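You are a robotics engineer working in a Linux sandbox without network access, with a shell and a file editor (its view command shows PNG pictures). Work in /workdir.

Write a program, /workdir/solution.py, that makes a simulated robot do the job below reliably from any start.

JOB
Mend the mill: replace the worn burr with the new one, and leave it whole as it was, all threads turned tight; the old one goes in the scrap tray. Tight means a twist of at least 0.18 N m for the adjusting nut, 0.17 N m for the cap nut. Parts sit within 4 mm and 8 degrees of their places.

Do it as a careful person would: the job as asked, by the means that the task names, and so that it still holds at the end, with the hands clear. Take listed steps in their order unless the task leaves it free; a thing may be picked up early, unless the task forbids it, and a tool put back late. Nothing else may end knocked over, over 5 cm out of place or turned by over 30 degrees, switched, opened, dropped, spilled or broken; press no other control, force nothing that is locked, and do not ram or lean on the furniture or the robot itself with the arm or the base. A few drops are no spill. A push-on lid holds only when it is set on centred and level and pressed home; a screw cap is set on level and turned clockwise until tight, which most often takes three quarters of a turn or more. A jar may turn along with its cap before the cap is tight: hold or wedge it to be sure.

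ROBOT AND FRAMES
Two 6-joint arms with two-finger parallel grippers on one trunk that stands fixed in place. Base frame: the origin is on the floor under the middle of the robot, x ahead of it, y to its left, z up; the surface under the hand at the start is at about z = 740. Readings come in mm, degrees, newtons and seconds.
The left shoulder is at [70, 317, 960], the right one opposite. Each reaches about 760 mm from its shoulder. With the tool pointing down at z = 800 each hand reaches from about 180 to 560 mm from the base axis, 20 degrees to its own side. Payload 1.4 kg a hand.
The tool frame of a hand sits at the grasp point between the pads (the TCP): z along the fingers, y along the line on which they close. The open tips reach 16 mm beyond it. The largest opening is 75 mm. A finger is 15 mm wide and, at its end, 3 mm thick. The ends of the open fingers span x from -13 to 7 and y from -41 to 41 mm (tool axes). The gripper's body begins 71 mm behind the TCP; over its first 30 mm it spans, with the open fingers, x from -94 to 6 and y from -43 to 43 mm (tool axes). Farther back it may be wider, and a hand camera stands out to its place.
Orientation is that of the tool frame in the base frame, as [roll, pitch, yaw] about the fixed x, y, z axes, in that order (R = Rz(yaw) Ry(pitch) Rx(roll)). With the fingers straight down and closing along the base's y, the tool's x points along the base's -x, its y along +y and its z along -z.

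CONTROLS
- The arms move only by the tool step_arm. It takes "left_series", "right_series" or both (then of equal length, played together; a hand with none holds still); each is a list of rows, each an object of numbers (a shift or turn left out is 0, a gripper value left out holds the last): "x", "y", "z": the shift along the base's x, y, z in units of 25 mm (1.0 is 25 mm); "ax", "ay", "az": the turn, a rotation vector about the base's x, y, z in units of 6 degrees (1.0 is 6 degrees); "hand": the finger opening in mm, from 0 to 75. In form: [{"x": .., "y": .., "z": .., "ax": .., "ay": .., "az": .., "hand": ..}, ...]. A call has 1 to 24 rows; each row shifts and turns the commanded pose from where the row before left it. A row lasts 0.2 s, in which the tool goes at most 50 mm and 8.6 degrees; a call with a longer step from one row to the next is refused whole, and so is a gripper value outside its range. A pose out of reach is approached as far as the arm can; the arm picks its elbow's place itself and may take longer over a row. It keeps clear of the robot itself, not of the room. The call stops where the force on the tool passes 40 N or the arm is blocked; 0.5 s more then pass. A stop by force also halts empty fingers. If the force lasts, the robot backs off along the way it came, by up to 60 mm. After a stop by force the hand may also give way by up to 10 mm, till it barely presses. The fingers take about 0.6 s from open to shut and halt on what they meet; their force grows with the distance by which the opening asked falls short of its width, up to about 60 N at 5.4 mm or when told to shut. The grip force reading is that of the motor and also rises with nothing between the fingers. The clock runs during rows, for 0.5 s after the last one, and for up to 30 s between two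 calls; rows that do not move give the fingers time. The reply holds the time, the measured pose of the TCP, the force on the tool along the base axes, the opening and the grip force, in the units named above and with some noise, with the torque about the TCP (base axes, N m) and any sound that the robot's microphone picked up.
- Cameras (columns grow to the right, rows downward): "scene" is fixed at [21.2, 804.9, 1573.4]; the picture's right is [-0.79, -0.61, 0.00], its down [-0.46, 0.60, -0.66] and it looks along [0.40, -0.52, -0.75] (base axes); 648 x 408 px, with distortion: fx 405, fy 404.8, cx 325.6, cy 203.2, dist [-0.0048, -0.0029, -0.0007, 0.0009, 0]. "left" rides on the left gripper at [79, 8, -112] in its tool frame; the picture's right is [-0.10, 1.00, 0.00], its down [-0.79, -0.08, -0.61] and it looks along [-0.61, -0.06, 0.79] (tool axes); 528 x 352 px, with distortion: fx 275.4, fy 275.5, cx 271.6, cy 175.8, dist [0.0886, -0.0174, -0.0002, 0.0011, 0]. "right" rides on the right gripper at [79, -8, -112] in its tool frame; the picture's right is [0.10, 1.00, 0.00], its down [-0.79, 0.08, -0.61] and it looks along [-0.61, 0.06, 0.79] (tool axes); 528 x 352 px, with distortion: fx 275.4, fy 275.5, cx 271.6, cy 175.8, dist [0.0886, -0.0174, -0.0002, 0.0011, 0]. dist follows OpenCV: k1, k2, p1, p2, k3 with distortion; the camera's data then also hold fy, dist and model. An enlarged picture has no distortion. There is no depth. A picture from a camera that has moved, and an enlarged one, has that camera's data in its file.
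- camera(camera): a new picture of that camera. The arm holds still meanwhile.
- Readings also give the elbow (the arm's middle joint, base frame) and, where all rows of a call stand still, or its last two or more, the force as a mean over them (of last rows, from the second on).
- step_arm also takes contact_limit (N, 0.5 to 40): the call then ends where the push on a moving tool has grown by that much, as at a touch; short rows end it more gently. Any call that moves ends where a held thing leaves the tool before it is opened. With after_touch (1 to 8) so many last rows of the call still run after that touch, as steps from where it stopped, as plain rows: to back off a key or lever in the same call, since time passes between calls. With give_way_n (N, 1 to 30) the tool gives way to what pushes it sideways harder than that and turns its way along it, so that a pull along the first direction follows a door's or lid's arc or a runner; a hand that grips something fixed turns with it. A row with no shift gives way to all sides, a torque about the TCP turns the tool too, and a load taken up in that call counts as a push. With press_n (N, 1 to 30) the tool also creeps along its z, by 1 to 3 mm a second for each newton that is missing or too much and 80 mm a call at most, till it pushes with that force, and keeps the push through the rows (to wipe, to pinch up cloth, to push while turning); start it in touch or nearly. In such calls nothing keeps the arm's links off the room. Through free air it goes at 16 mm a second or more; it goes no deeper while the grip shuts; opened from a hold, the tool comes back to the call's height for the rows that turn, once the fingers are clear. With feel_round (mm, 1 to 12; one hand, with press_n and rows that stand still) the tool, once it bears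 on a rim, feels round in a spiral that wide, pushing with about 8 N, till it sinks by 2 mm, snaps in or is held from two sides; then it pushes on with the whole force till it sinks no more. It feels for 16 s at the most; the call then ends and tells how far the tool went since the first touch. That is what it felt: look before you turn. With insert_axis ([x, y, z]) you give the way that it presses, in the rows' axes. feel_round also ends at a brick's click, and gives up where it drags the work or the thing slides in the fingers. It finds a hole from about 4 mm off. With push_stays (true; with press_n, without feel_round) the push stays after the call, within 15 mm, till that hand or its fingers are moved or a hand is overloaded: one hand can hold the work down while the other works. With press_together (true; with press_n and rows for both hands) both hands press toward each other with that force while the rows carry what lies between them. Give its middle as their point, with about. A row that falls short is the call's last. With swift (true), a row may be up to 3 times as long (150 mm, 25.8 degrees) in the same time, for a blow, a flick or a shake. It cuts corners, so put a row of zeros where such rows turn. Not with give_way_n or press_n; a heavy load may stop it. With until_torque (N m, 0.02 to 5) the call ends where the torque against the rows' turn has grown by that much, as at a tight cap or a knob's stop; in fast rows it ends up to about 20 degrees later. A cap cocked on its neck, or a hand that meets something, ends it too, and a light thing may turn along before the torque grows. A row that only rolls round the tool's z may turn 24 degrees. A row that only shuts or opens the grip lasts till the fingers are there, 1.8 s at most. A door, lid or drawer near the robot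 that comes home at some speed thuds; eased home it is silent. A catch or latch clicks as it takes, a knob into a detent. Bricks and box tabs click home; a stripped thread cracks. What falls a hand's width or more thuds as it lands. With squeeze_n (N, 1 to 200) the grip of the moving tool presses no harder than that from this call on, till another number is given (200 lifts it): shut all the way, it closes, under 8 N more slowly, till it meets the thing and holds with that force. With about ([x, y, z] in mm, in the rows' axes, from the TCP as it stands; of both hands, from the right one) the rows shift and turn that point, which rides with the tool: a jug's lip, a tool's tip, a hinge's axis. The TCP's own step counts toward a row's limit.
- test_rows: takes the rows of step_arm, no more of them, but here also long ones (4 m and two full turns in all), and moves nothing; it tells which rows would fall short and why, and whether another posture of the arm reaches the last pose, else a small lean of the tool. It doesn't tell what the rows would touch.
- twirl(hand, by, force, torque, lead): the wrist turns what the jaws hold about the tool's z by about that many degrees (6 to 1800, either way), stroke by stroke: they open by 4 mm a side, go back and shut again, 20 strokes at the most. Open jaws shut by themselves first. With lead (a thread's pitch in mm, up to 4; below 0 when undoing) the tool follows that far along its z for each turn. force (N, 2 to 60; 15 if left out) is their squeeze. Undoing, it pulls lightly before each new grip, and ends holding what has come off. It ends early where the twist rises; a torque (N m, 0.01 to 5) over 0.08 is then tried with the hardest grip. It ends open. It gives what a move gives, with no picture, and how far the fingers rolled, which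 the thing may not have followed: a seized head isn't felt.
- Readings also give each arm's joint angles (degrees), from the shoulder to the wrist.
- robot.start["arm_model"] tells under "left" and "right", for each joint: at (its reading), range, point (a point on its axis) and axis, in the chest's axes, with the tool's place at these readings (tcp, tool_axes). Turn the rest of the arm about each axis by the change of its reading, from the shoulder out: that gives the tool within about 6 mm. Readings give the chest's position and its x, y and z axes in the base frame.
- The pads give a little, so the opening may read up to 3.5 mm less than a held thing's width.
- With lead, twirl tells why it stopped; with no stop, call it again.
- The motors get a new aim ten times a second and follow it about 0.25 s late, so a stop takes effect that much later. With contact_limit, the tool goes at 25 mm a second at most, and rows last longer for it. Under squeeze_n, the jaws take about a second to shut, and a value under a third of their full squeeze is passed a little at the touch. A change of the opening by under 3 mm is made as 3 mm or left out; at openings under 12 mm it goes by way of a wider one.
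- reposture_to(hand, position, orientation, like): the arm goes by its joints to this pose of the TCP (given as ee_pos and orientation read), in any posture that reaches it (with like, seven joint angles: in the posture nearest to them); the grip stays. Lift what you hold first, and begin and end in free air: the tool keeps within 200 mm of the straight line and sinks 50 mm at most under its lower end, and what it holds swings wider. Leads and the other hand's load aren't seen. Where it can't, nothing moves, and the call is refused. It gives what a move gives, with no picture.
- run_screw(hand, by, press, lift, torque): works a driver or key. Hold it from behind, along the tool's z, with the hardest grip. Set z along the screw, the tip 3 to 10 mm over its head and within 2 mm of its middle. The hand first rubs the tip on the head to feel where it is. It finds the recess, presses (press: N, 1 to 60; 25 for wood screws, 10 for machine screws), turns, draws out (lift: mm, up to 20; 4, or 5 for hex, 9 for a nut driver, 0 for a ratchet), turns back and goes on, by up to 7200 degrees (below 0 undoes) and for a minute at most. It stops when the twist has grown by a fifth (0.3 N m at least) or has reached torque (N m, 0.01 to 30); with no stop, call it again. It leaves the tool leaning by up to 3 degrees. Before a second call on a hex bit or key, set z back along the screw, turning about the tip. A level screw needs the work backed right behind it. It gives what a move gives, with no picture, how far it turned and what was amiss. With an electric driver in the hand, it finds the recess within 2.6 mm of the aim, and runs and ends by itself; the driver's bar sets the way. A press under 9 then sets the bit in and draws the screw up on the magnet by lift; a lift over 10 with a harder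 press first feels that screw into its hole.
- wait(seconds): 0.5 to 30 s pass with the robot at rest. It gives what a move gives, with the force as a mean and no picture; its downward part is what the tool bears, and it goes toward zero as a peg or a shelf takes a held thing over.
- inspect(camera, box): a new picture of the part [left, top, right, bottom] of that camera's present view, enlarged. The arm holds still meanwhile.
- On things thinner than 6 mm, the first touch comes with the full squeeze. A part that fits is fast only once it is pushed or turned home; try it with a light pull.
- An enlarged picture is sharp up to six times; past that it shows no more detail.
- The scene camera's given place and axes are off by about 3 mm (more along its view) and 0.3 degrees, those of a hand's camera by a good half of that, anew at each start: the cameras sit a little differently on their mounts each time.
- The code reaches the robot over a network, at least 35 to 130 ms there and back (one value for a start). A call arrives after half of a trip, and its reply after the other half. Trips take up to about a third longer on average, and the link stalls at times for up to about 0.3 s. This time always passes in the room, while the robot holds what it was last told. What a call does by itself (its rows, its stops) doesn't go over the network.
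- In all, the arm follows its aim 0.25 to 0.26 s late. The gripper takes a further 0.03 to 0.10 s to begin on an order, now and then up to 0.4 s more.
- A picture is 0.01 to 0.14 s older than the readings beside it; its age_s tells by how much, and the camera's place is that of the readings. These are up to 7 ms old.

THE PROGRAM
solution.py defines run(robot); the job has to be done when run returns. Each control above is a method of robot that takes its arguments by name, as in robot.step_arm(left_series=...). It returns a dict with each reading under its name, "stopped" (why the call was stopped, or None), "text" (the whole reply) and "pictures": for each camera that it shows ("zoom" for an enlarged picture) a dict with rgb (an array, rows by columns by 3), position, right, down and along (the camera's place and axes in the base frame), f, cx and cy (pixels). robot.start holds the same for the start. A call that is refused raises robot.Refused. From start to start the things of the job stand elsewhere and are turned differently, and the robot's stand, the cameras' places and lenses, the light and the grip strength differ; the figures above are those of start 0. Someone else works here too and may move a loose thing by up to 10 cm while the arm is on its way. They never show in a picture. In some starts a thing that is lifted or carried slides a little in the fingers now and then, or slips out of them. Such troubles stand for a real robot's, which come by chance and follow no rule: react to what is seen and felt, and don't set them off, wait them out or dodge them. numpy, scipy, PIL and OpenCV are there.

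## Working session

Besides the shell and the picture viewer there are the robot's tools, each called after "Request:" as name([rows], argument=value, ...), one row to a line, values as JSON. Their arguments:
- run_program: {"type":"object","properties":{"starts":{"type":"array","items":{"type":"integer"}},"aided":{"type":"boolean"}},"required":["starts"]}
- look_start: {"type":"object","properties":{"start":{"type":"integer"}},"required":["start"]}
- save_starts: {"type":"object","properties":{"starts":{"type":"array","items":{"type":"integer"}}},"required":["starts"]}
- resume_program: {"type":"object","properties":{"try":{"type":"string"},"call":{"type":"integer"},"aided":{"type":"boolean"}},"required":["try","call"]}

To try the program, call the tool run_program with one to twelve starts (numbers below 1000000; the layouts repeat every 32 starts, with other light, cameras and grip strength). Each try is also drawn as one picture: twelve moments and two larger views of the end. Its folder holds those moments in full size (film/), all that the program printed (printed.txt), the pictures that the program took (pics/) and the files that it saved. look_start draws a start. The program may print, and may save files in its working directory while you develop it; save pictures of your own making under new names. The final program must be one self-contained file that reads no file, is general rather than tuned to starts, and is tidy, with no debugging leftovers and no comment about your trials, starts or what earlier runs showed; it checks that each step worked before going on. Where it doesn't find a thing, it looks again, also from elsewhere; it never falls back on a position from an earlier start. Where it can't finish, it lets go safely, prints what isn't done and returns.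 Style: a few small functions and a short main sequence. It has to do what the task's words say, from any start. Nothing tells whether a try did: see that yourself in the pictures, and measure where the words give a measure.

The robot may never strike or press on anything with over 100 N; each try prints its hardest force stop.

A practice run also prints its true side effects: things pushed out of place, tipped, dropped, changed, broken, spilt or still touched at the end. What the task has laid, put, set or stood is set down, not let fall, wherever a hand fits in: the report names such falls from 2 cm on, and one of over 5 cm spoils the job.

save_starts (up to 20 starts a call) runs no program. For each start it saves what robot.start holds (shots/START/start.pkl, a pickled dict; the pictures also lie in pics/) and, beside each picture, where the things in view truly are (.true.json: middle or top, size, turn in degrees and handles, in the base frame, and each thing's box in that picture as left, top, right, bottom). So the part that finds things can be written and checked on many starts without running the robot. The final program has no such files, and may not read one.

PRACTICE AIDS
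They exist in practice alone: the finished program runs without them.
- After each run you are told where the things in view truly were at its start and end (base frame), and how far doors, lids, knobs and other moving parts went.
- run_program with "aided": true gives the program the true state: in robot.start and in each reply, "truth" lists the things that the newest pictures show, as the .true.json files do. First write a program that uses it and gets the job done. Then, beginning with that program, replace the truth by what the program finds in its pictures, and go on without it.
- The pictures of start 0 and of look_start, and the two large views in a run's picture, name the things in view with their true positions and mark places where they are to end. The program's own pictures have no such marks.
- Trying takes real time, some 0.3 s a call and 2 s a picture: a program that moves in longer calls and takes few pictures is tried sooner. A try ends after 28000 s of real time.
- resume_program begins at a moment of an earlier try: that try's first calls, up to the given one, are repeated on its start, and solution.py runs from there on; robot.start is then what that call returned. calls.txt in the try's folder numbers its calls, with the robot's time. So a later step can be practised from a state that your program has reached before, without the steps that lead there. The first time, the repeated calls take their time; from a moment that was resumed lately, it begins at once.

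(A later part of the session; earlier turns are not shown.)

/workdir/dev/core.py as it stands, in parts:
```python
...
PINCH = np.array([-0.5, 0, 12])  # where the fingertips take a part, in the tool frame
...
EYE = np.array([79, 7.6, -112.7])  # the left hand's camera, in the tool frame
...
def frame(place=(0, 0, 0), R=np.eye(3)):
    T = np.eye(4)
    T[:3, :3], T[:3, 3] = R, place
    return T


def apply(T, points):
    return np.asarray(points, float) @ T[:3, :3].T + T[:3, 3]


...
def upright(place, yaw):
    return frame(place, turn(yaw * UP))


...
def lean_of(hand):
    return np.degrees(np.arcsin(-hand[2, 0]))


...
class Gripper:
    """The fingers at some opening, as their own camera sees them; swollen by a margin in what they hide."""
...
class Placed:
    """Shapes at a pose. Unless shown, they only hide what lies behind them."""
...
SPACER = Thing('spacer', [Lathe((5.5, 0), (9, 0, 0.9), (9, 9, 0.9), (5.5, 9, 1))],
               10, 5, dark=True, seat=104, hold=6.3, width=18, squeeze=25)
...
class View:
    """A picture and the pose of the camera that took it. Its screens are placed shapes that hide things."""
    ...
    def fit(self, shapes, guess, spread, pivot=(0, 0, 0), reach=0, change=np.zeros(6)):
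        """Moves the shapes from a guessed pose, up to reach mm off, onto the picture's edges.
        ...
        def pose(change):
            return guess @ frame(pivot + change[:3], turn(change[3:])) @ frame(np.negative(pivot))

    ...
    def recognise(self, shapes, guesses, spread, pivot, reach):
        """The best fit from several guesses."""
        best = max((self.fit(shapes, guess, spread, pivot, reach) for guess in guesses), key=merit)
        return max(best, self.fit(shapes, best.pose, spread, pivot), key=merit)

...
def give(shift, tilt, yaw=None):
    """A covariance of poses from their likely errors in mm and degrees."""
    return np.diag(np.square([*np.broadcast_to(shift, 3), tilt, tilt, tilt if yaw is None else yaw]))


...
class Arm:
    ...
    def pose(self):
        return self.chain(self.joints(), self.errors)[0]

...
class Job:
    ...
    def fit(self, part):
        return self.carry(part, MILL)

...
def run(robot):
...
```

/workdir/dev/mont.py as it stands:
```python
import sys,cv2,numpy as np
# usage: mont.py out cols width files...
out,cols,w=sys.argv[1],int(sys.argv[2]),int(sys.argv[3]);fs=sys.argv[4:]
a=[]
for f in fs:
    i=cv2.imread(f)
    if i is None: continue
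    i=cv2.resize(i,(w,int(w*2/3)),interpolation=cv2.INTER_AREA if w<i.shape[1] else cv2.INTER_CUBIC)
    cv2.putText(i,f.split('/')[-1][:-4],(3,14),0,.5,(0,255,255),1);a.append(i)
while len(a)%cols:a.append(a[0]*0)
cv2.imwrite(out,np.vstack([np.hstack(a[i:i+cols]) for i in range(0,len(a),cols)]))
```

View /tmp/m.png

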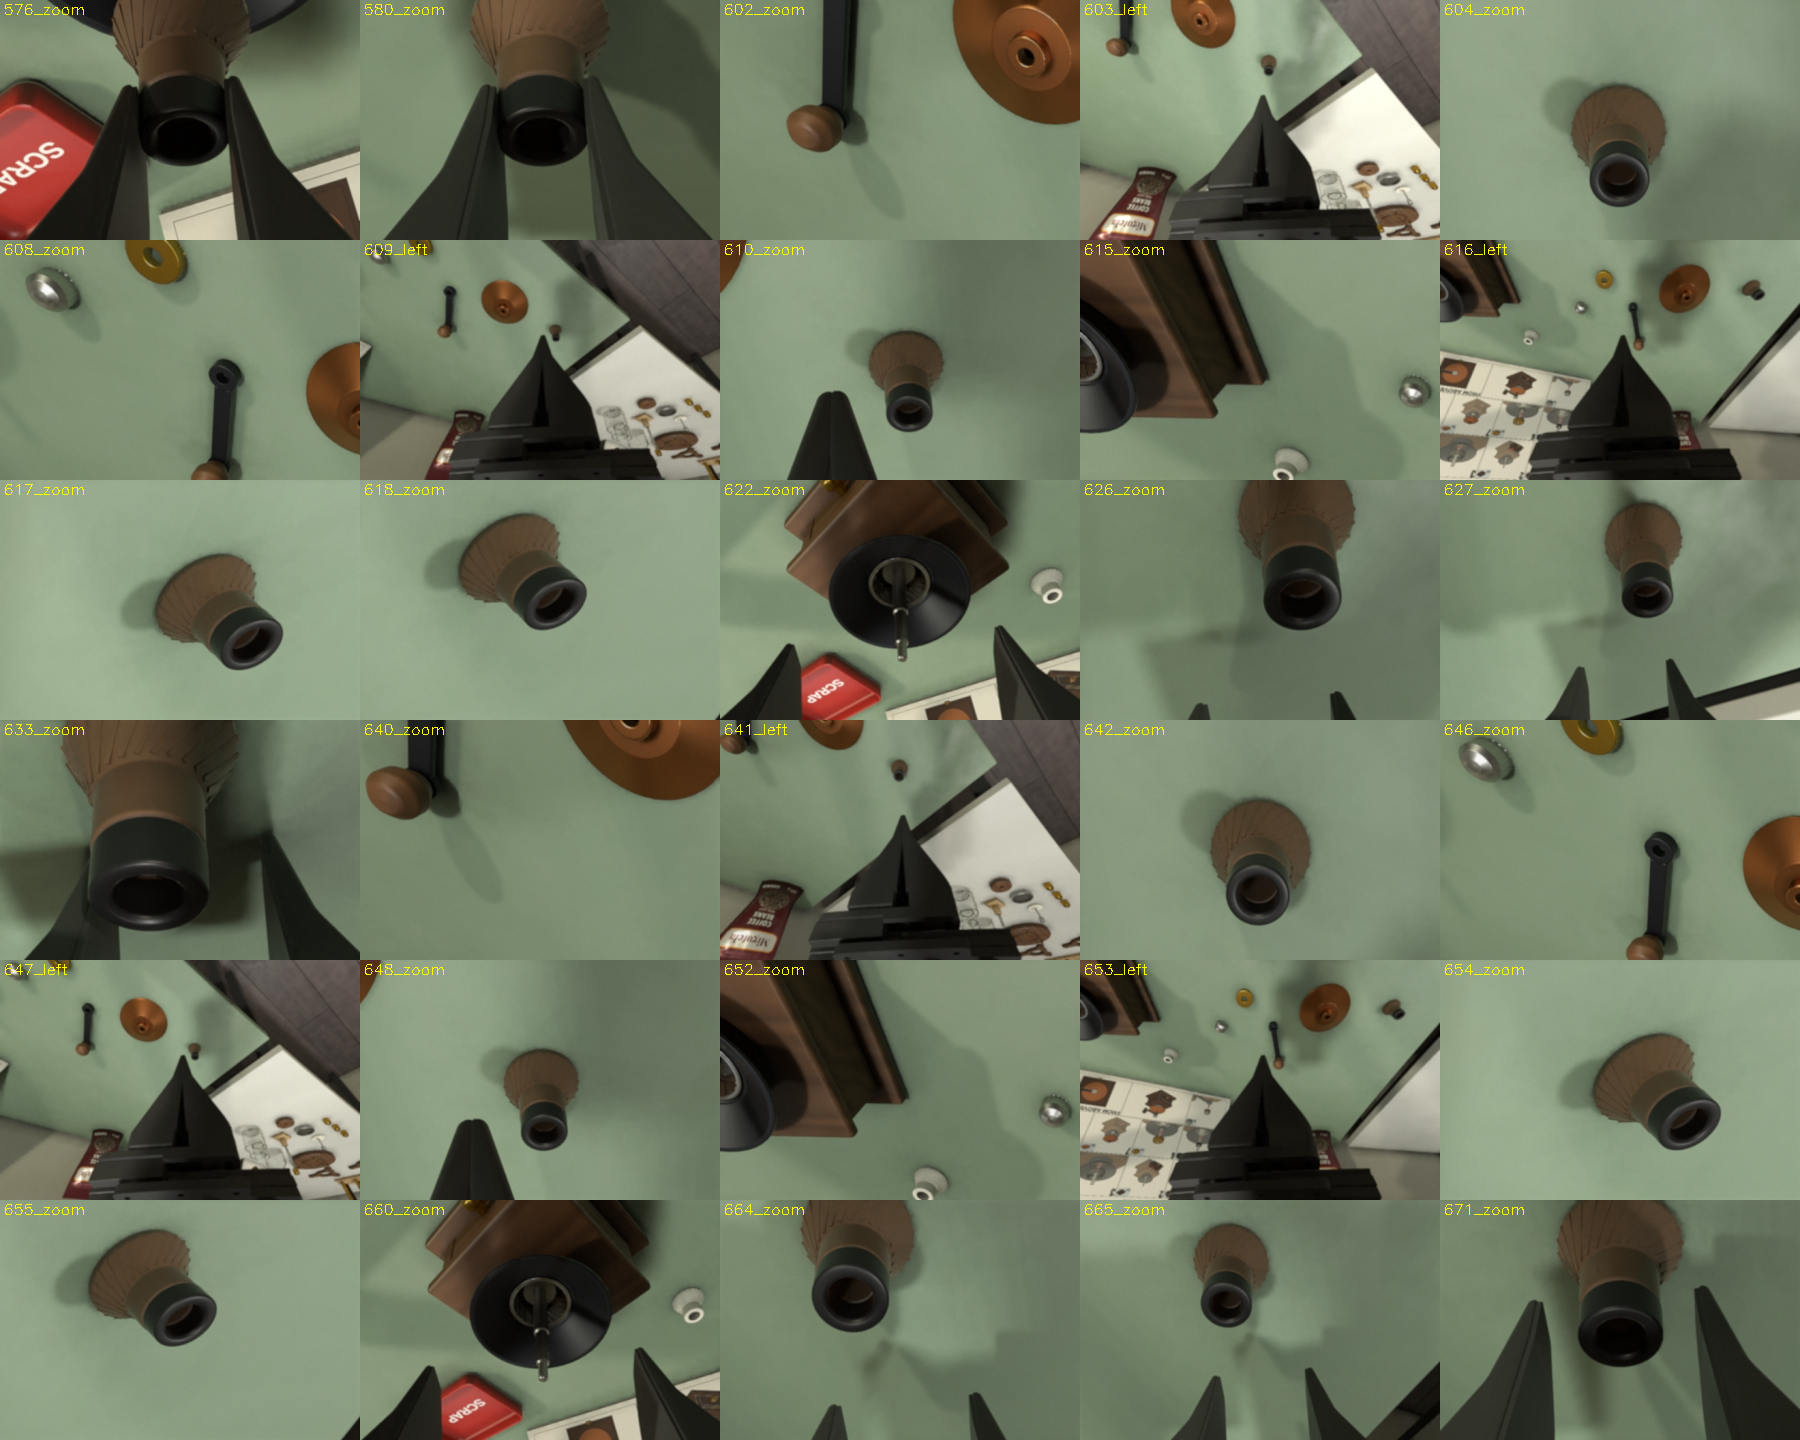

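View /tmp/m2.png

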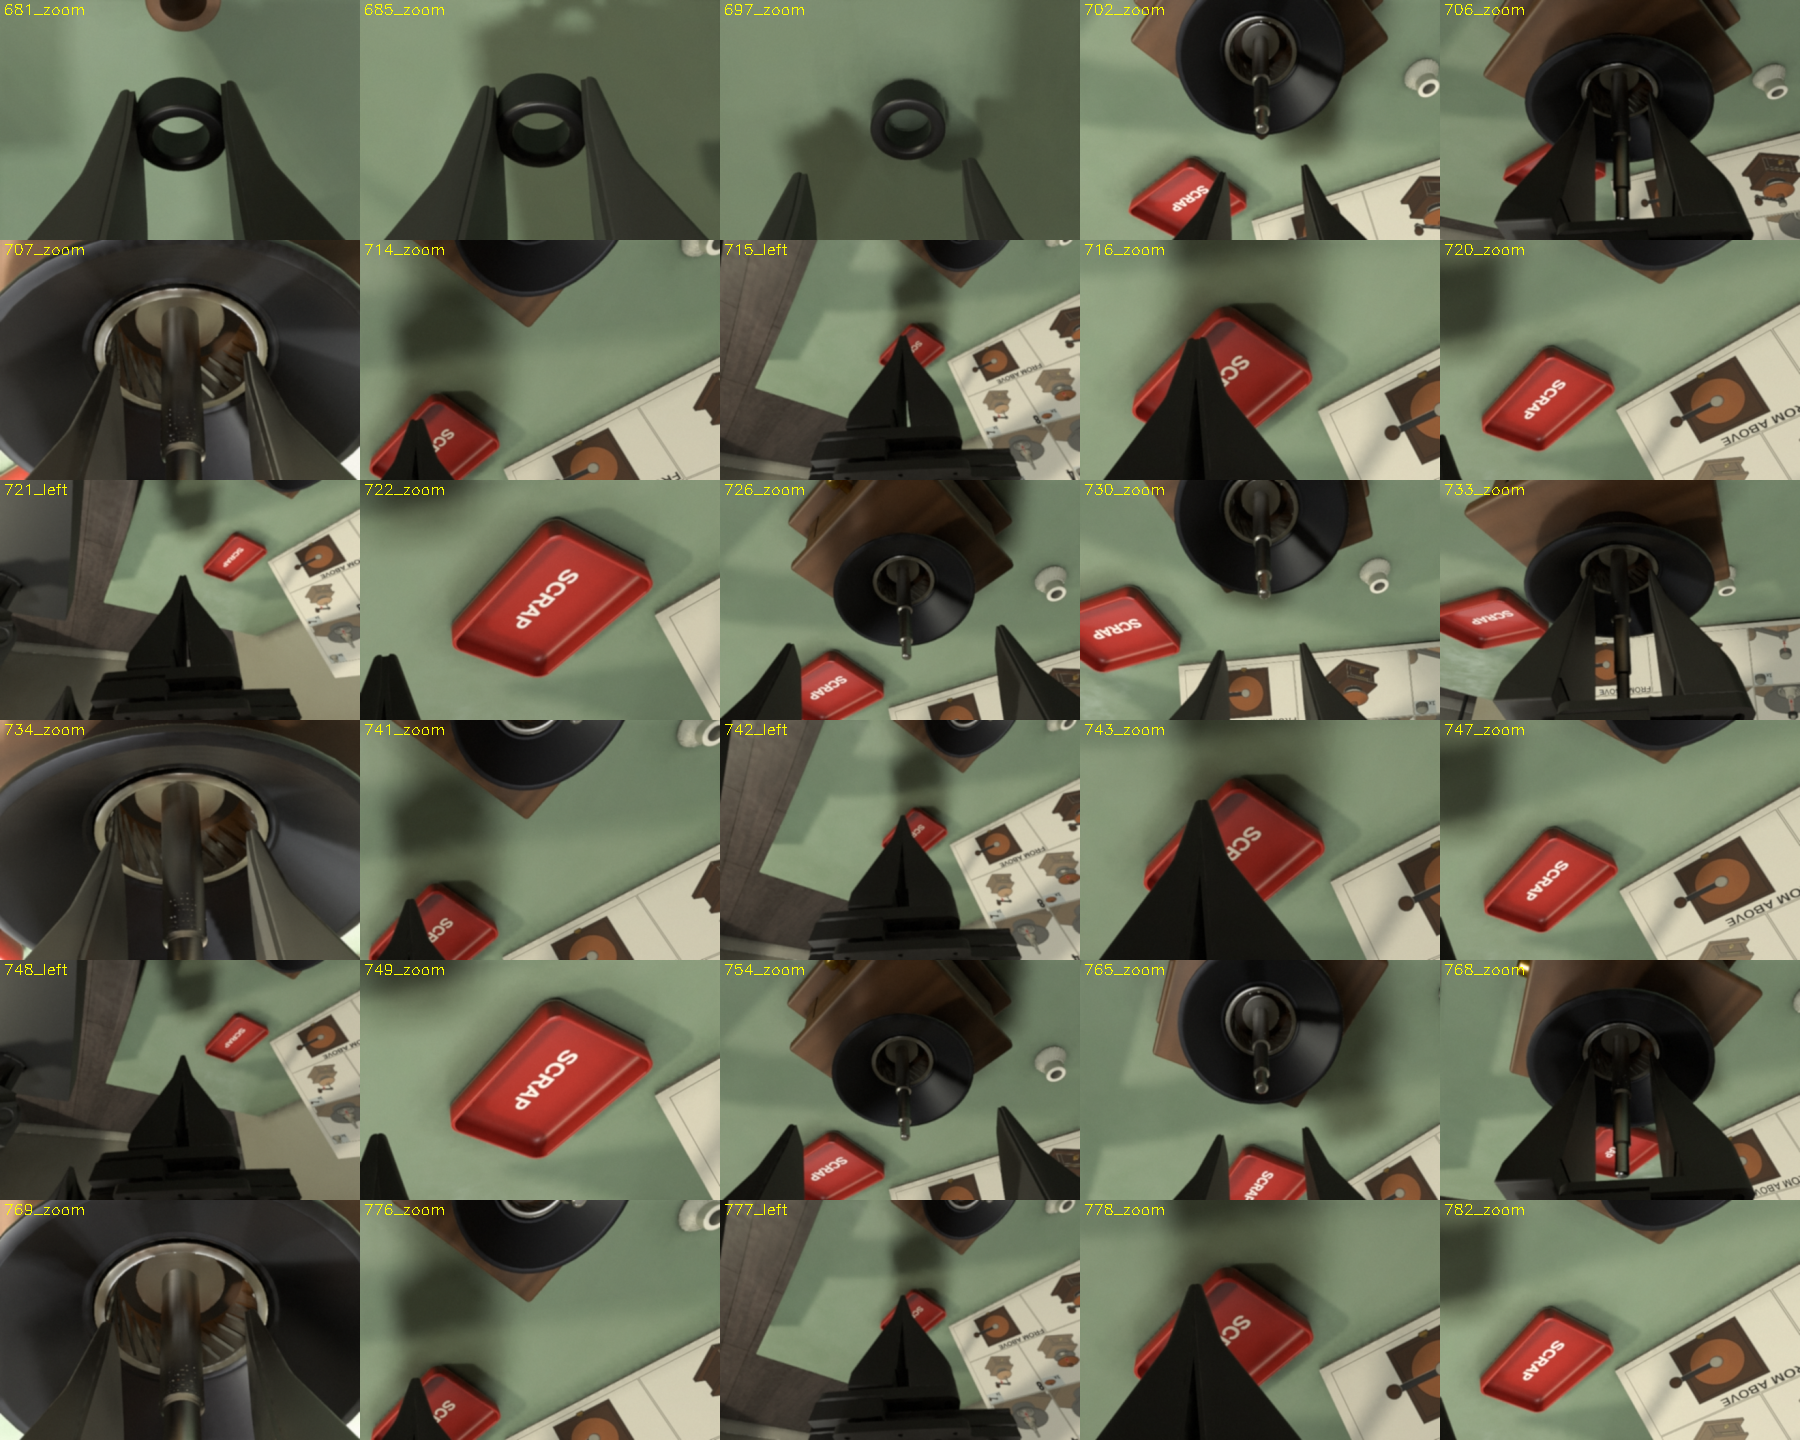

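```bash
cd /workdir; cat runs/051_start231/pics/576_zoom.json | head -50; P=runs/051_start231/pics; python3 dev/mont.py /tmp/m.png 3 600 $(for n in 554 558 561 562 576 580; do ls $P/${n}_*.png; done); cat dev/traypics.py; sed -n 495,545p runs/051_start231/calls.txt | tr '\n' ';'
```

```text
{"position": [279.7, 148.8, 1021.9], "right": [0.639, 0.7692, 0.0112], "down": [0.4284, -0.3679, 0.8253], "along": [0.6389, -0.5226, -0.5646], "f": 1075.6, "cx": 278.0, "cy": 261.5, "age_s": 0.019}import sys,glob,cv2,numpy as np
ims=[]
for run in sys.argv[1:]:
    fs=sorted(glob.glob(f'{run}/pics/*zoom.png'),key=lambda f:int(f.split('/')[-1].split('_')[0]));best=None
    for f in fs:
        a=cv2.imread(f);b=np.float32(a[::4,::4]);s=b.sum(-1)+15
        if (((b[...,2]-b[...,1])/s)>0.3).mean()>0.15: best=(f,a)
    a=cv2.resize(best[1],(300,200));cv2.putText(a,run.split('/')[-1]+' '+best[0].split('/')[-1][:-9],(4,16),0,.5,(0,255,255),1);ims.append(a)
while len(ims)%4: ims.append(ims[0]*0)
cv2.imwrite('/tmp/m.png',np.vstack([np.hstack(ims[i:i+4]) for i in range(0,len(ims),4)]))
495 750.9 s step_arm;496 751.8 s step_arm;497 752.8 s step_arm;498 753.8 s step_arm;499 754.7 s step_arm;500 756.3 s step_arm;501 756.4 s inspect;502 758.2 s step_arm;503 760.1 s step_arm;504 761.1 s step_arm;505 761.1 s inspect;506 762.7 s step_arm;507 764.1 s step_arm;508 764.1 s inspect;509 764.4 s inspect;510 765.3 s step_arm;511 766.9 s step_arm;512 768.0 s step_arm;513 769.0 s step_arm;514 770.1 s step_arm;515 771.5 s step_arm;516 772.9 s step_arm;517 774.2 s step_arm;518 775.6 s step_arm;519 777.0 s step_arm;520 778.4 s step_arm;521 779.1 s step_arm;522 779.2 s inspect;523 780.5 s step_arm;524 782.5 s step_arm;525 784.7 s step_arm;526 784.7 s inspect;527 786.3 s step_arm;528 787.3 s step_arm;529 788.3 s step_arm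;530 789.2 s step_arm;531 790.9 s wait;532 792.8 s step_arm;533 794.4 s step_arm;534 796.8 s step_arm;535 799.0 s step_arm;536 799.7 s step_arm;537 800.7 s step_arm;538 801.7 s step_arm;539 802.6 s step_arm;540 803.6 s step_arm;541 804.6 s step_arm;542 805.5 s step_arm;543 806.7 s step_arm;544 808.3 s step_arm;545 809.8 s step_arm;
```

View /tmp/m.png

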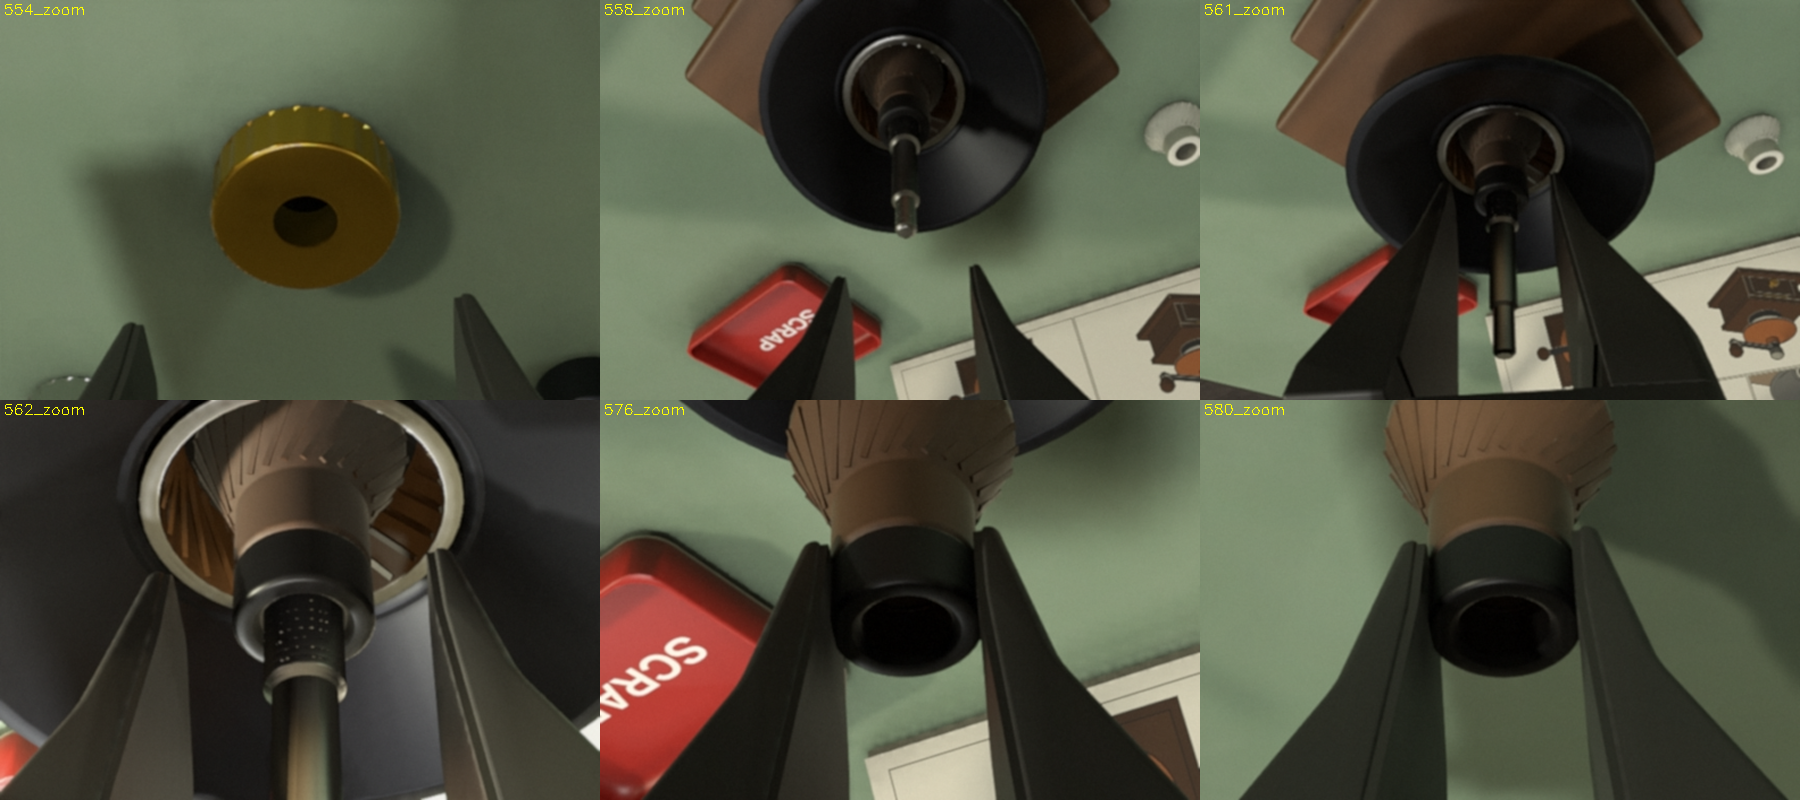

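```bash
cd /workdir; cat > /tmp/depth.py <<'E'
import sys,glob,json,cv2,numpy as np
sys.path.insert(0,'/workdir/dev')
from core import *
from multiprocessing import Pool
def load(f):
    p=json.load(open(f[:-4]+'.json'));p={k:(np.array(v) if isinstance(v,list) else v) for k,v in p.items()}
    p['rgb']=cv2.imread(f)[...,::-1].copy();return p
def one(run):
    out=[]
    fs=sorted(glob.glob(f'{run}/pics/*zoom.png'),key=lambda f:int(f.split('/')[-1].split('_')[0]))
    for f in fs:
        n=int(f.split('/')[-1].split('_')[0])
        j=json.load(open(f[:-4]+'.json'))
        if not(1000<j['f']<1150) or not 1005<j['position'][2]<1045 or n<450: continue
        v=View(load(f))
        for s in (1,-1):
            ax=Rotation.from_matrix(np.array([[-0.10*s,1,0],[-.79,-.08*s,-.61],[-.61,-.06*s,.79]]).T).as_matrix()
            hand=v.pose@inv(frame(EYE*[1,s,1],ax))
            g=v.fit([Gripper(17.3,-1)],hand,give(2.5,0.3),reach=5)
            if g.quality<0.6: continue
            hand=g.pose
            v.screens=[Placed([Gripper(17.3)],hand)]
            guess=upright(apply(hand,PINCH)-SPACER.hold,0)
            ft=v.recognise(SPACER.shapes,[guess],give(1.5,2,0.01),SPACER.hold,2)
            v.screens=[]
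            if ft.quality<0.7: continue
            loc=inv(ft.pose)@hand
            tips=apply(loc,[(5.4,0,15.8),(-8.1,0,15.8)])
            z=np.interp(0,*( (lambda a:(a[:,0],a[:,2]))(tips[np.argsort(tips[:,0])]) ))
            d=tips[1]-tips[0];t=-(tips[0,:2]@d[:2])/(d[:2]@d[:2])
            out.append(f"{run[5:]} {n} s{s} q {g.quality:.2f} {ft.quality:.2f} lean {lean_of(hand):.0f} corners z {tips[:,2].round(1)} at axis {(tips[0]+t*d).round(1)} t {t:.2f}")
            break
        if out: break
    return out
if __name__=='__main__':
    for o in Pool(6).map(one,sorted(glob.glob('runs/051_*')+glob.glob('runs/043_*')+glob.glob('runs/042_*'))): print('\n'.join(o))
E
python3 /tmp/depth.py
```

```text
042_start200 1070 s1 q 0.76 0.97 lean 15 corners z [-2.1  0.8] at axis [-0.2 -0.2 -1.9] t 0.10
042_start201 580 s-1 q 0.79 0.96 lean 16 corners z [-5.  -2.1] at axis [-0.2  0.3 -4.7] t 0.11
042_start202 596 s1 q 0.81 0.97 lean 11 corners z [-1.2  1.8] at axis [-0.1 -0.1 -0.9] t 0.09
042_start203 601 s1 q 0.77 0.96 lean 14 corners z [0.1 3.4] at axis [-0.  -0.2  0.5] t 0.14
042_start204 637 s1 q 0.76 0.95 lean 16 corners z [0.5 3.6] at axis [-0.1 -0.3  1.2] t 0.21
042_start205 595 s1 q 0.62 0.93 lean 14 corners z [-3.   0.2] at axis [-0.3 -0.7 -3. ] t 0.00
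042_start206 603 s1 q 0.73 0.99 lean 15 corners z [-2.3  0.7] at axis [-0.1 -0.3 -2. ] t 0.09
042_start207 599 s1 q 0.82 0.96 lean 15 corners z [-3.  0.] at axis [-0.2 -0.4 -2.7] t 0.11
042_start208 704 s1 q 0.79 0.95 lean 15 corners z [-3.3 -0.2] at axis [-0.2 -0.3 -3.1] t 0.07
042_start209 631 s1 q 0.77 0.92 lean 17 corners z [-3.  0.] at axis [-0.1 -0.4 -2.3] t 0.23
042_start210 593 s1 q 0.88 0.96 lean 13 corners z [-0.9  2.3] at axis [-0.1 -0.3 -0.4] t 0.17

043_start212 581 s-1 q 0.68 0.98 lean 11 corners z [-0.5  2.5] at axis [-0.1  0.2  0.6] t 0.36
043_start213 569 s1 q 0.69 0.96 lean 17 corners z [-2.9  0.1] at axis [-0.1 -0.3 -2.5] t 0.15
043_start214 623 s1 q 0.79 0.97 lean 16 corners z [0.9 4.1] at axis [-0.1 -0.2  1.6] t 0.23
043_start215 630 s1 q 0.83 0.97 lean 16 corners z [1.7 5. ] at axis [-0.1 -0.3  2.4] t 0.22
043_start216 622 s1 q 0.71 0.92 lean 10 corners z [-1.7  1.2] at axis [-0.1 -0.2 -1.5] t 0.06
043_start217 627 s1 q 0.75 0.99 lean 13 corners z [1.7 4.9] at axis [-0.  -0.3  2.5] t 0.24
043_start218 592 s1 q 0.87 0.98 lean 17 corners z [-1.6  1.6] at axis [-0.1 -0.2 -1.1] t 0.15
043_start219 657 s1 q 0.87 0.97 lean 16 corners z [-3.1 -0.1] at axis [-0.1 -0.3 -2.7] t 0.14
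043_start220 674 s1 q 0.71 0.97 lean 19 corners z [1.2 4.5] at axis [-0.1 -0.2  1.7] t 0.17
043_start221 610 s1 q 0.87 0.94 lean 15 corners z [0.5 3.6] at axis [-0.1 -0.2  1.1] t 0.20
043_start222 708 s1 q 0.81 0.96 lean 14 corners z [-3.7 -0.7] at axis [-0.2 -0.5 -3.4] t 0.11
043_start223 612 s1 q 0.71 0.91 lean 17 corners z [0.5 3.5] at axis [-0.  -0.1  1.4] t 0.32
051_start224 778 s1 q 0.77 0.97 lean 12 corners z [-3.5 -0.5] at axis [-0.  -0.4 -3.3] t 0.06
051_start225 610 s1 q 0.81 0.96 lean 14 corners z [-1.6  1.4] at axis [ 0.  -0.4 -1. ] t 0.22
051_start226 602 s1 q 0.77 0.90 lean 16 corners z [-0.2  3.1] at axis [ 0.  -0.4  0.2] t 0.11
051_start227 707 s1 q 0.82 0.98 lean 15 corners z [-1.6  1.5] at axis [-0.1 -0.3 -1.4] t 0.05
051_start228 609 s1 q 0.74 0.96 lean 14 corners z [-0.3  3. ] at axis [-0.1 -0.3  0.1] t 0.13
051_start229 608 s1 q 0.76 0.96 lean 19 corners z [-2.1  1.1] at axis [ 0.  -0.1 -1.4] t 0.20
051_start230 595 s1 q 0.66 0.97 lean 16 corners z [-0.1  3.2] at axis [-0.2 -0.2  0.2] t 0.08
051_start231 576 s1 q 0.83 0.97 lean 17 corners z [-4.1 -1. ] at axis [-0.1 -0.1 -3.4] t 0.23
051_start232 670 s1 q 0.74 0.91 lean 15 corners z [-1.8  1.3] at axis [-0.1 -0.1 -0.9] t 0.29
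051_start233 578 s-1 q 0.72 0.99 lean 16 corners z [-0.7  2.5] at axis [-0.2  0.3  0.1] t 0.25
051_start234 564 s1 q 0.79 0.97 lean 11 corners z [0.6 3.6] at axis [-0.1 -0.3  1.1] t 0.16
051_start235 607 s1 q 0.66 0.99 lean 14 corners z [0.5 3.7] at axis [-0.1 -0.3  0.9] t 0.15
```

```bash
cd /workdir; cat dev/mk.sh dev/dv.sh; cat dev/wrap.py; cat /tmp/edlib.py; cat dev/scene.py; diff dev/core.py solution.py | head
```

```text
#!/bin/bash
# builds the self-contained solution from the draft
grep -v -E "^\s+self\.(last|maha) = " /workdir/dev/core.py > /workdir/solution.py; python3 -m pyflakes /workdir/solution.py 2>/dev/null; python3 -c "import ast;ast.parse(open('/workdir/solution.py').read())"; wc -l /workdir/solution.py
#!/bin/bash
printf "import sys;sys.path.insert(0,'/workdir/dev')\nfrom wrap import *\ndef run(robot): go(robot)\n" > /workdir/solution.py
"""dev wrapper: logs what core does"""
import sys,time,pickle,traceback;sys.path.insert(0,'/workdir/dev')
import core;from core import *;import tools;from tools import Proxy,draw
import numpy as np
hook=tools.hook;hook(core)
LOG=dict(robot=None,views=[],job=None)
NAMES={MILL:'coffee mill',NEW:'burr',WORN:'worn burr',SPACER:'spacer sleeve',NUT:'adjusting nut',COVER:'copper hopper cover',CRANK:'crank handle',CAP:'cap nut',TRAY:'scrap'}
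def nm(shapes):
    if isinstance(shapes[0],Gripper): return 'grip'
    for t in NAMES:
        for k,f in enumerate(t.forms):
            if shapes is f.shapes: return (t.name.split()[-1] if t not in(CAP,) else 'cap')+(str(k) if k else '')
    return 'mill'
DEPTH=[0]
LOGF=open('log.txt','a')
def P(*a): print('#%d t%.0f'%(LOG['robot'].n,LOG['robot'].t),' '*DEPTH[0],*a,flush=True,file=LOGF)
ofit=View.fit;orec=View.recognise;INREC=[0]
def keep(v,name,f):
    k=len(LOG['views']);LOG['views'].append(1)
    im=draw(v,1.5);cv2.putText(im,f"#{LOG['robot'].n} {name} q{f.quality:.2f}",(5,25),0,.8,(0,255,255),2)
    cv2.imwrite(f"v{LOG['robot'].n:04d}_{k:03d}_{name}.jpg",im)
    P('see',name,'q%.2f'%f.quality,f.change.round(1),'n',len(v.all[-1]['u']) if v.all else 0)
def dump(kind,v,shapes,a,k,f):
    pickle.dump((kind,nm(shapes),LOG['robot'].n,v.picture,v.pose,v.screens,shapes,a,k,tuple(f),dict(LOG['robot'].truth)),FITF);FITF.flush()
FITF=open('fits.pkl','ab')
def spy(name,tag):
    old=getattr(View,name)
    def g(s,shapes,*a,**k):
        INREC[0]+=1
        try: f=old(s,shapes,*a,**k)
        finally: INREC[0]-=1
        if name=='fit' and s.last: s.last['fit']=f
        if not INREC[0]:
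            s.all=[L for L in getattr(s,'all',[]) if L.get('fit') is f]
            keep(s,nm(shapes)+tag,f);dump(name,s,shapes,a,k,f)
        return f
    setattr(View,name,g)
spy('fit','F');spy('recognise','');spy('refine','C')
def short(x):
    if isinstance(x,Thing): return x.name
    if isinstance(x,Arm): return x.side
    if isinstance(x,dict): return '{}'
    if isinstance(x,np.ndarray) and x.shape==(4,4): return f'{x[:3,3].round(1)}y{yaw_of(x):.0f}t{np.degrees(np.arccos(min(1,abs(x[2,2])))):.0f}'
    if isinstance(x,(tuple,list)): return '('+', '.join(map(short,x))+')'
    if isinstance(x,(float,np.floating)): return '%.2f'%x
    return str(x)
def trace(cls,name,state=False):
    old=getattr(cls,name)
    def f(s,*a,**k):
        if cls is Job: LOG['job']=s
        P(name,*map(short,a),*[f'{n}={short(v)}' for n,v in k.items()]);DEPTH[0]+=1
        try: r=old(s,*a,**k)
        finally: DEPTH[0]-=1
        A=s.arm if cls is Job else s
        if r is not None or state: P('=>',short(r),*([ 'F',A['contact_force'],A['wrist_torque'],'w',A['gripper_width']] if state else []))
        return r
    f.__name__=name;setattr(cls,name,f)
for n in 'survey crank_error seize lock search tip_up plan_tipping check_tray empty_hand get_bearings plan take draw_up put_in_tray let_go set_down put_on unscrew screw tighten swing_crank recover carry'.split():
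    if hasattr(Job,n): trace(Job,n)
for n in 'slide twist close_on'.split(): trace(Job,n,True)
ocal=Arm.calibrate
def cal(s,*a,**k):
    r=ocal(s,*a,**k)
    if r and s.maha>4: P('maha %.1f'%s.maha)
    return r
Arm.calibrate=cal
THINGS=[f for t in NAMES for f in t.forms]
class Pk(pickle.Pickler):
    def persistent_id(s,o):
        if isinstance(o,Thing): return THINGS.index(o)
        if isinstance(o,Proxy): return 'robot'
class Un(pickle.Unpickler):
    def persistent_load(s,i): return LOG['robot'] if i=='robot' else THINGS[i]
def checkpoint(job,tag):
    r=LOG['robot'];P('CHECKPOINT',r.all,tag)
    with open(f'ck{r.all}.pkl','wb') as f: Pk(f).dump((job,r.n,r.all,r.truth))
def restore(path):
    job,n,al,tr=Un(open(path,'rb')).load();r=LOG['robot'];r.n,r.all,r.truth=n,al,tr;LOG['job']=job
    return job
def before(cls,name,fn):
    old=getattr(cls,name)
    def f(s,*a,**k):
        fn(s,*a,**k);return old(s,*a,**k)
    f.__name__=name;setattr(cls,name,f)
def after(cls,name,fn):
    old=getattr(cls,name)
    def f(s,*a,**k):
        r=old(s,*a,**k);fn(s,*a,**k);return r
    f.__name__=name;setattr(cls,name,f)
before(Job,'persist',lambda j,st,p: checkpoint(j,st.__name__+' '+p.name))
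before(Job,'recover',lambda j,p: checkpoint(j,'recover '+p.name))
def crank_truth(j,nut,*a,**k):
    if nut is CAP and j.crank_yaw is not None and NEW in j.stack:
        r=LOG['robot'];r.camera(camera='scene');t=r.truth
        if 'crank handle' in t: P('TRUTH crank',t['crank handle']['yaw'],t['crank handle']['tilt'],'cap z',t['cap nut']['foot_top_z'],'mill',t['coffee mill']['yaw'])
def watch_crank():
    for n in('twist','tighten'): after(Job,n,crank_truth)
    before(Job,'screw',crank_truth)
def go(robot,main=None):
    robot=LOG['robot']=Proxy(robot);robot.out=LOGF;robot.calls=open('steps.txt','w');t=time.time()
    try: (main or core.run)(robot)
    except Exception as e: traceback.print_exc(file=LOGF);print('FAILED',repr(e))
    P('END real %.0fs cpu %.0fs'%(time.time()-t,time.process_time()))
def tilt_truth(j,part):
    r=LOG['robot'];t=r.truth.get(NAMES[part]);P('TRUTH',part.name,t and (t['centre'],t['tilt']),'seen as',part.forms.index(j.form(part)))
def topple(j,part,k):
    """experiment: let a part fall over"""
    pose=j.pose(part)
    hold,heads=(KNOB,(90,-90)) if part is CRANK else (part.hold,(0,))
    for (first,last),arm,h in product([(42,-30),(35,-30)] if k%2==0 else [(-20,48),(-10,48),(0,48),(42,-30)],j.arms,heads):
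        grasp=pinch(hold,h,first);src=j.stance(arm,part,pose,grasp,10,yaw_of(pose) if part is CRANK else None,True)
        if src is None: continue
        tipped=pinch(hold,h,last);tg=j.destination(arm,part,tipped,None,arm)
        if tg is not None: break
    else: return P('NO TOPPLE')
    j.use(arm);w=part.width
    if part is CRANK: part.width=26
    try:
        j.take(part,src,grasp);arm.go(arm.above(arm.pose()));j.held[part]=inv(tipped)
        arm.travel(raised(tg,35+20*k)@tipped);j.let_go(part,j.loose)
    finally: part.width=w
    j.note(part,tg,j.loose);arm.call('wait',seconds=2)
def right(j,part):
    def step(p):
        tilt_truth(j,p)
        if j.form(p) is p: return True
        j.tip_up(p)
    step.__name__='right'
    try: j.find(part);j.persist(step,part)
    except Trouble as e: P('GAVEUP',e);j.empty_hand(j.form(part));return False
    return True
p='/workdir/dev/core.py';s=open(p).read()
def rep(a,b,n=1):
    global s
    assert s.count(a)==n,(s.count(a),a)
    s=s.replace(a,b)
def between(a,b,new):
    global s
    i=s.index(a);j=s.index(b,i) if b else len(s);s=s[:i]+new+s[j:]
def done():
    compile(s,p,'exec');open(p,'w').write(s)
"""dev: builds a Job at a resumed moment from the truth"""
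from wrap import *
import os
def truth_pose(R,thing):
    t=R.truth.get('scrap tray' if thing is TRAY else NAMES[thing])
    if t is None: return None
    T=upright([*t['centre'][:2],TABLE],t['yaw'])
    return T@frame([-44.4,0,0]) if thing is CRANK else T
def build(robot,shot,stack,loose,tag=''):
    R=LOG['robot']=Proxy(robot,shot);R.out=LOGF;R.calls=open('steps.txt','w')
    job=LOG['job']=Job(R)
    for arm in job.arms: arm.find_mount(arm.wide);arm.note(robot.start)
    job.stack={p:frame(p.seat*UP) for p in stack};job.crank_yaw=0
    R.camera(camera='scene')
    ck=f'/workdir/dev/cal_{shot}{tag}.pkl'
    if os.path.exists(ck):
        cal,job.bare,poses=pickle.load(open(ck,'rb'))
        for arm in job.arms: arm.errors,arm.spread,arm.calibrated=cal[arm.side]
        job.loose={t:poses[t.name] for t in [MILL,TRAY,*loose] if t.name in poses}
    else:
        for arm in job.arms: arm.travel(arm.lookout(*REST),0)
        R.camera(camera='scene')
        job.loose={t:truth_pose(R,t) for t in [MILL,TRAY,*loose] if truth_pose(R,t) is not None}
        for arm in job.arms[::-1]:
            job.use(arm);job.get_bearings()
            for lookout in LOOKOUTS[:4]:
                arm.travel(arm.lookout(*lookout),0);job.scan([])
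        job.loose={t:truth_pose(R,t) for t in [MILL,TRAY,*loose] if truth_pose(R,t) is not None}
        pickle.dump(({a.side:(a.errors,a.spread,a.calibrated) for a in job.arms},job.bare,{t.name:p for t,p in job.loose.items()}),open(ck,'wb'))
    job.arms.sort(key=lambda arm:arm.distance(job.axis(0)))
    P('BUILT',[(t.name,short(p)) for t,p in job.loose.items()],[a.errors.round(1) for a in job.arms])
    return R,job
def snap(R,name,point,r=60):
    p=R.camera(camera='scene')['pictures']['scene'];v=View(p);u=v.pixels(np.array(point,float));s=max(r*p['f']/norm(point-v.pose[:3,3]),22)
    z=R.inspect(camera='scene',box=np.int32([u[0]-1.5*s,u[1]-s,u[0]+1.5*s,u[1]+s]).tolist())['pictures']['zoom']
    cv2.imwrite(name+'.png',z['rgb'][:,:,::-1])
def state(R,job,n,*names):
    A=job.arm;P(n,short(A.pose()),'F',A['contact_force'],A['wrist_torque'],'w',A['gripper_width'],A['finger_force'],*[(k,R.tr(k)) for k in names])
def guarded(f):
    def run(robot):
        t=time.time()
        try: f(robot)
        except Exception as e: traceback.print_exc(file=LOGF);print('FAILED',repr(e))
        P('END real %.0fs'%(time.time()-t))
    return run
427d426
<         self.last = dict(u=pixels, ok=on_edge)
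658d656
<         self.maha = np.sqrt(fit.change @ inv(expected) @ fit.change)
```

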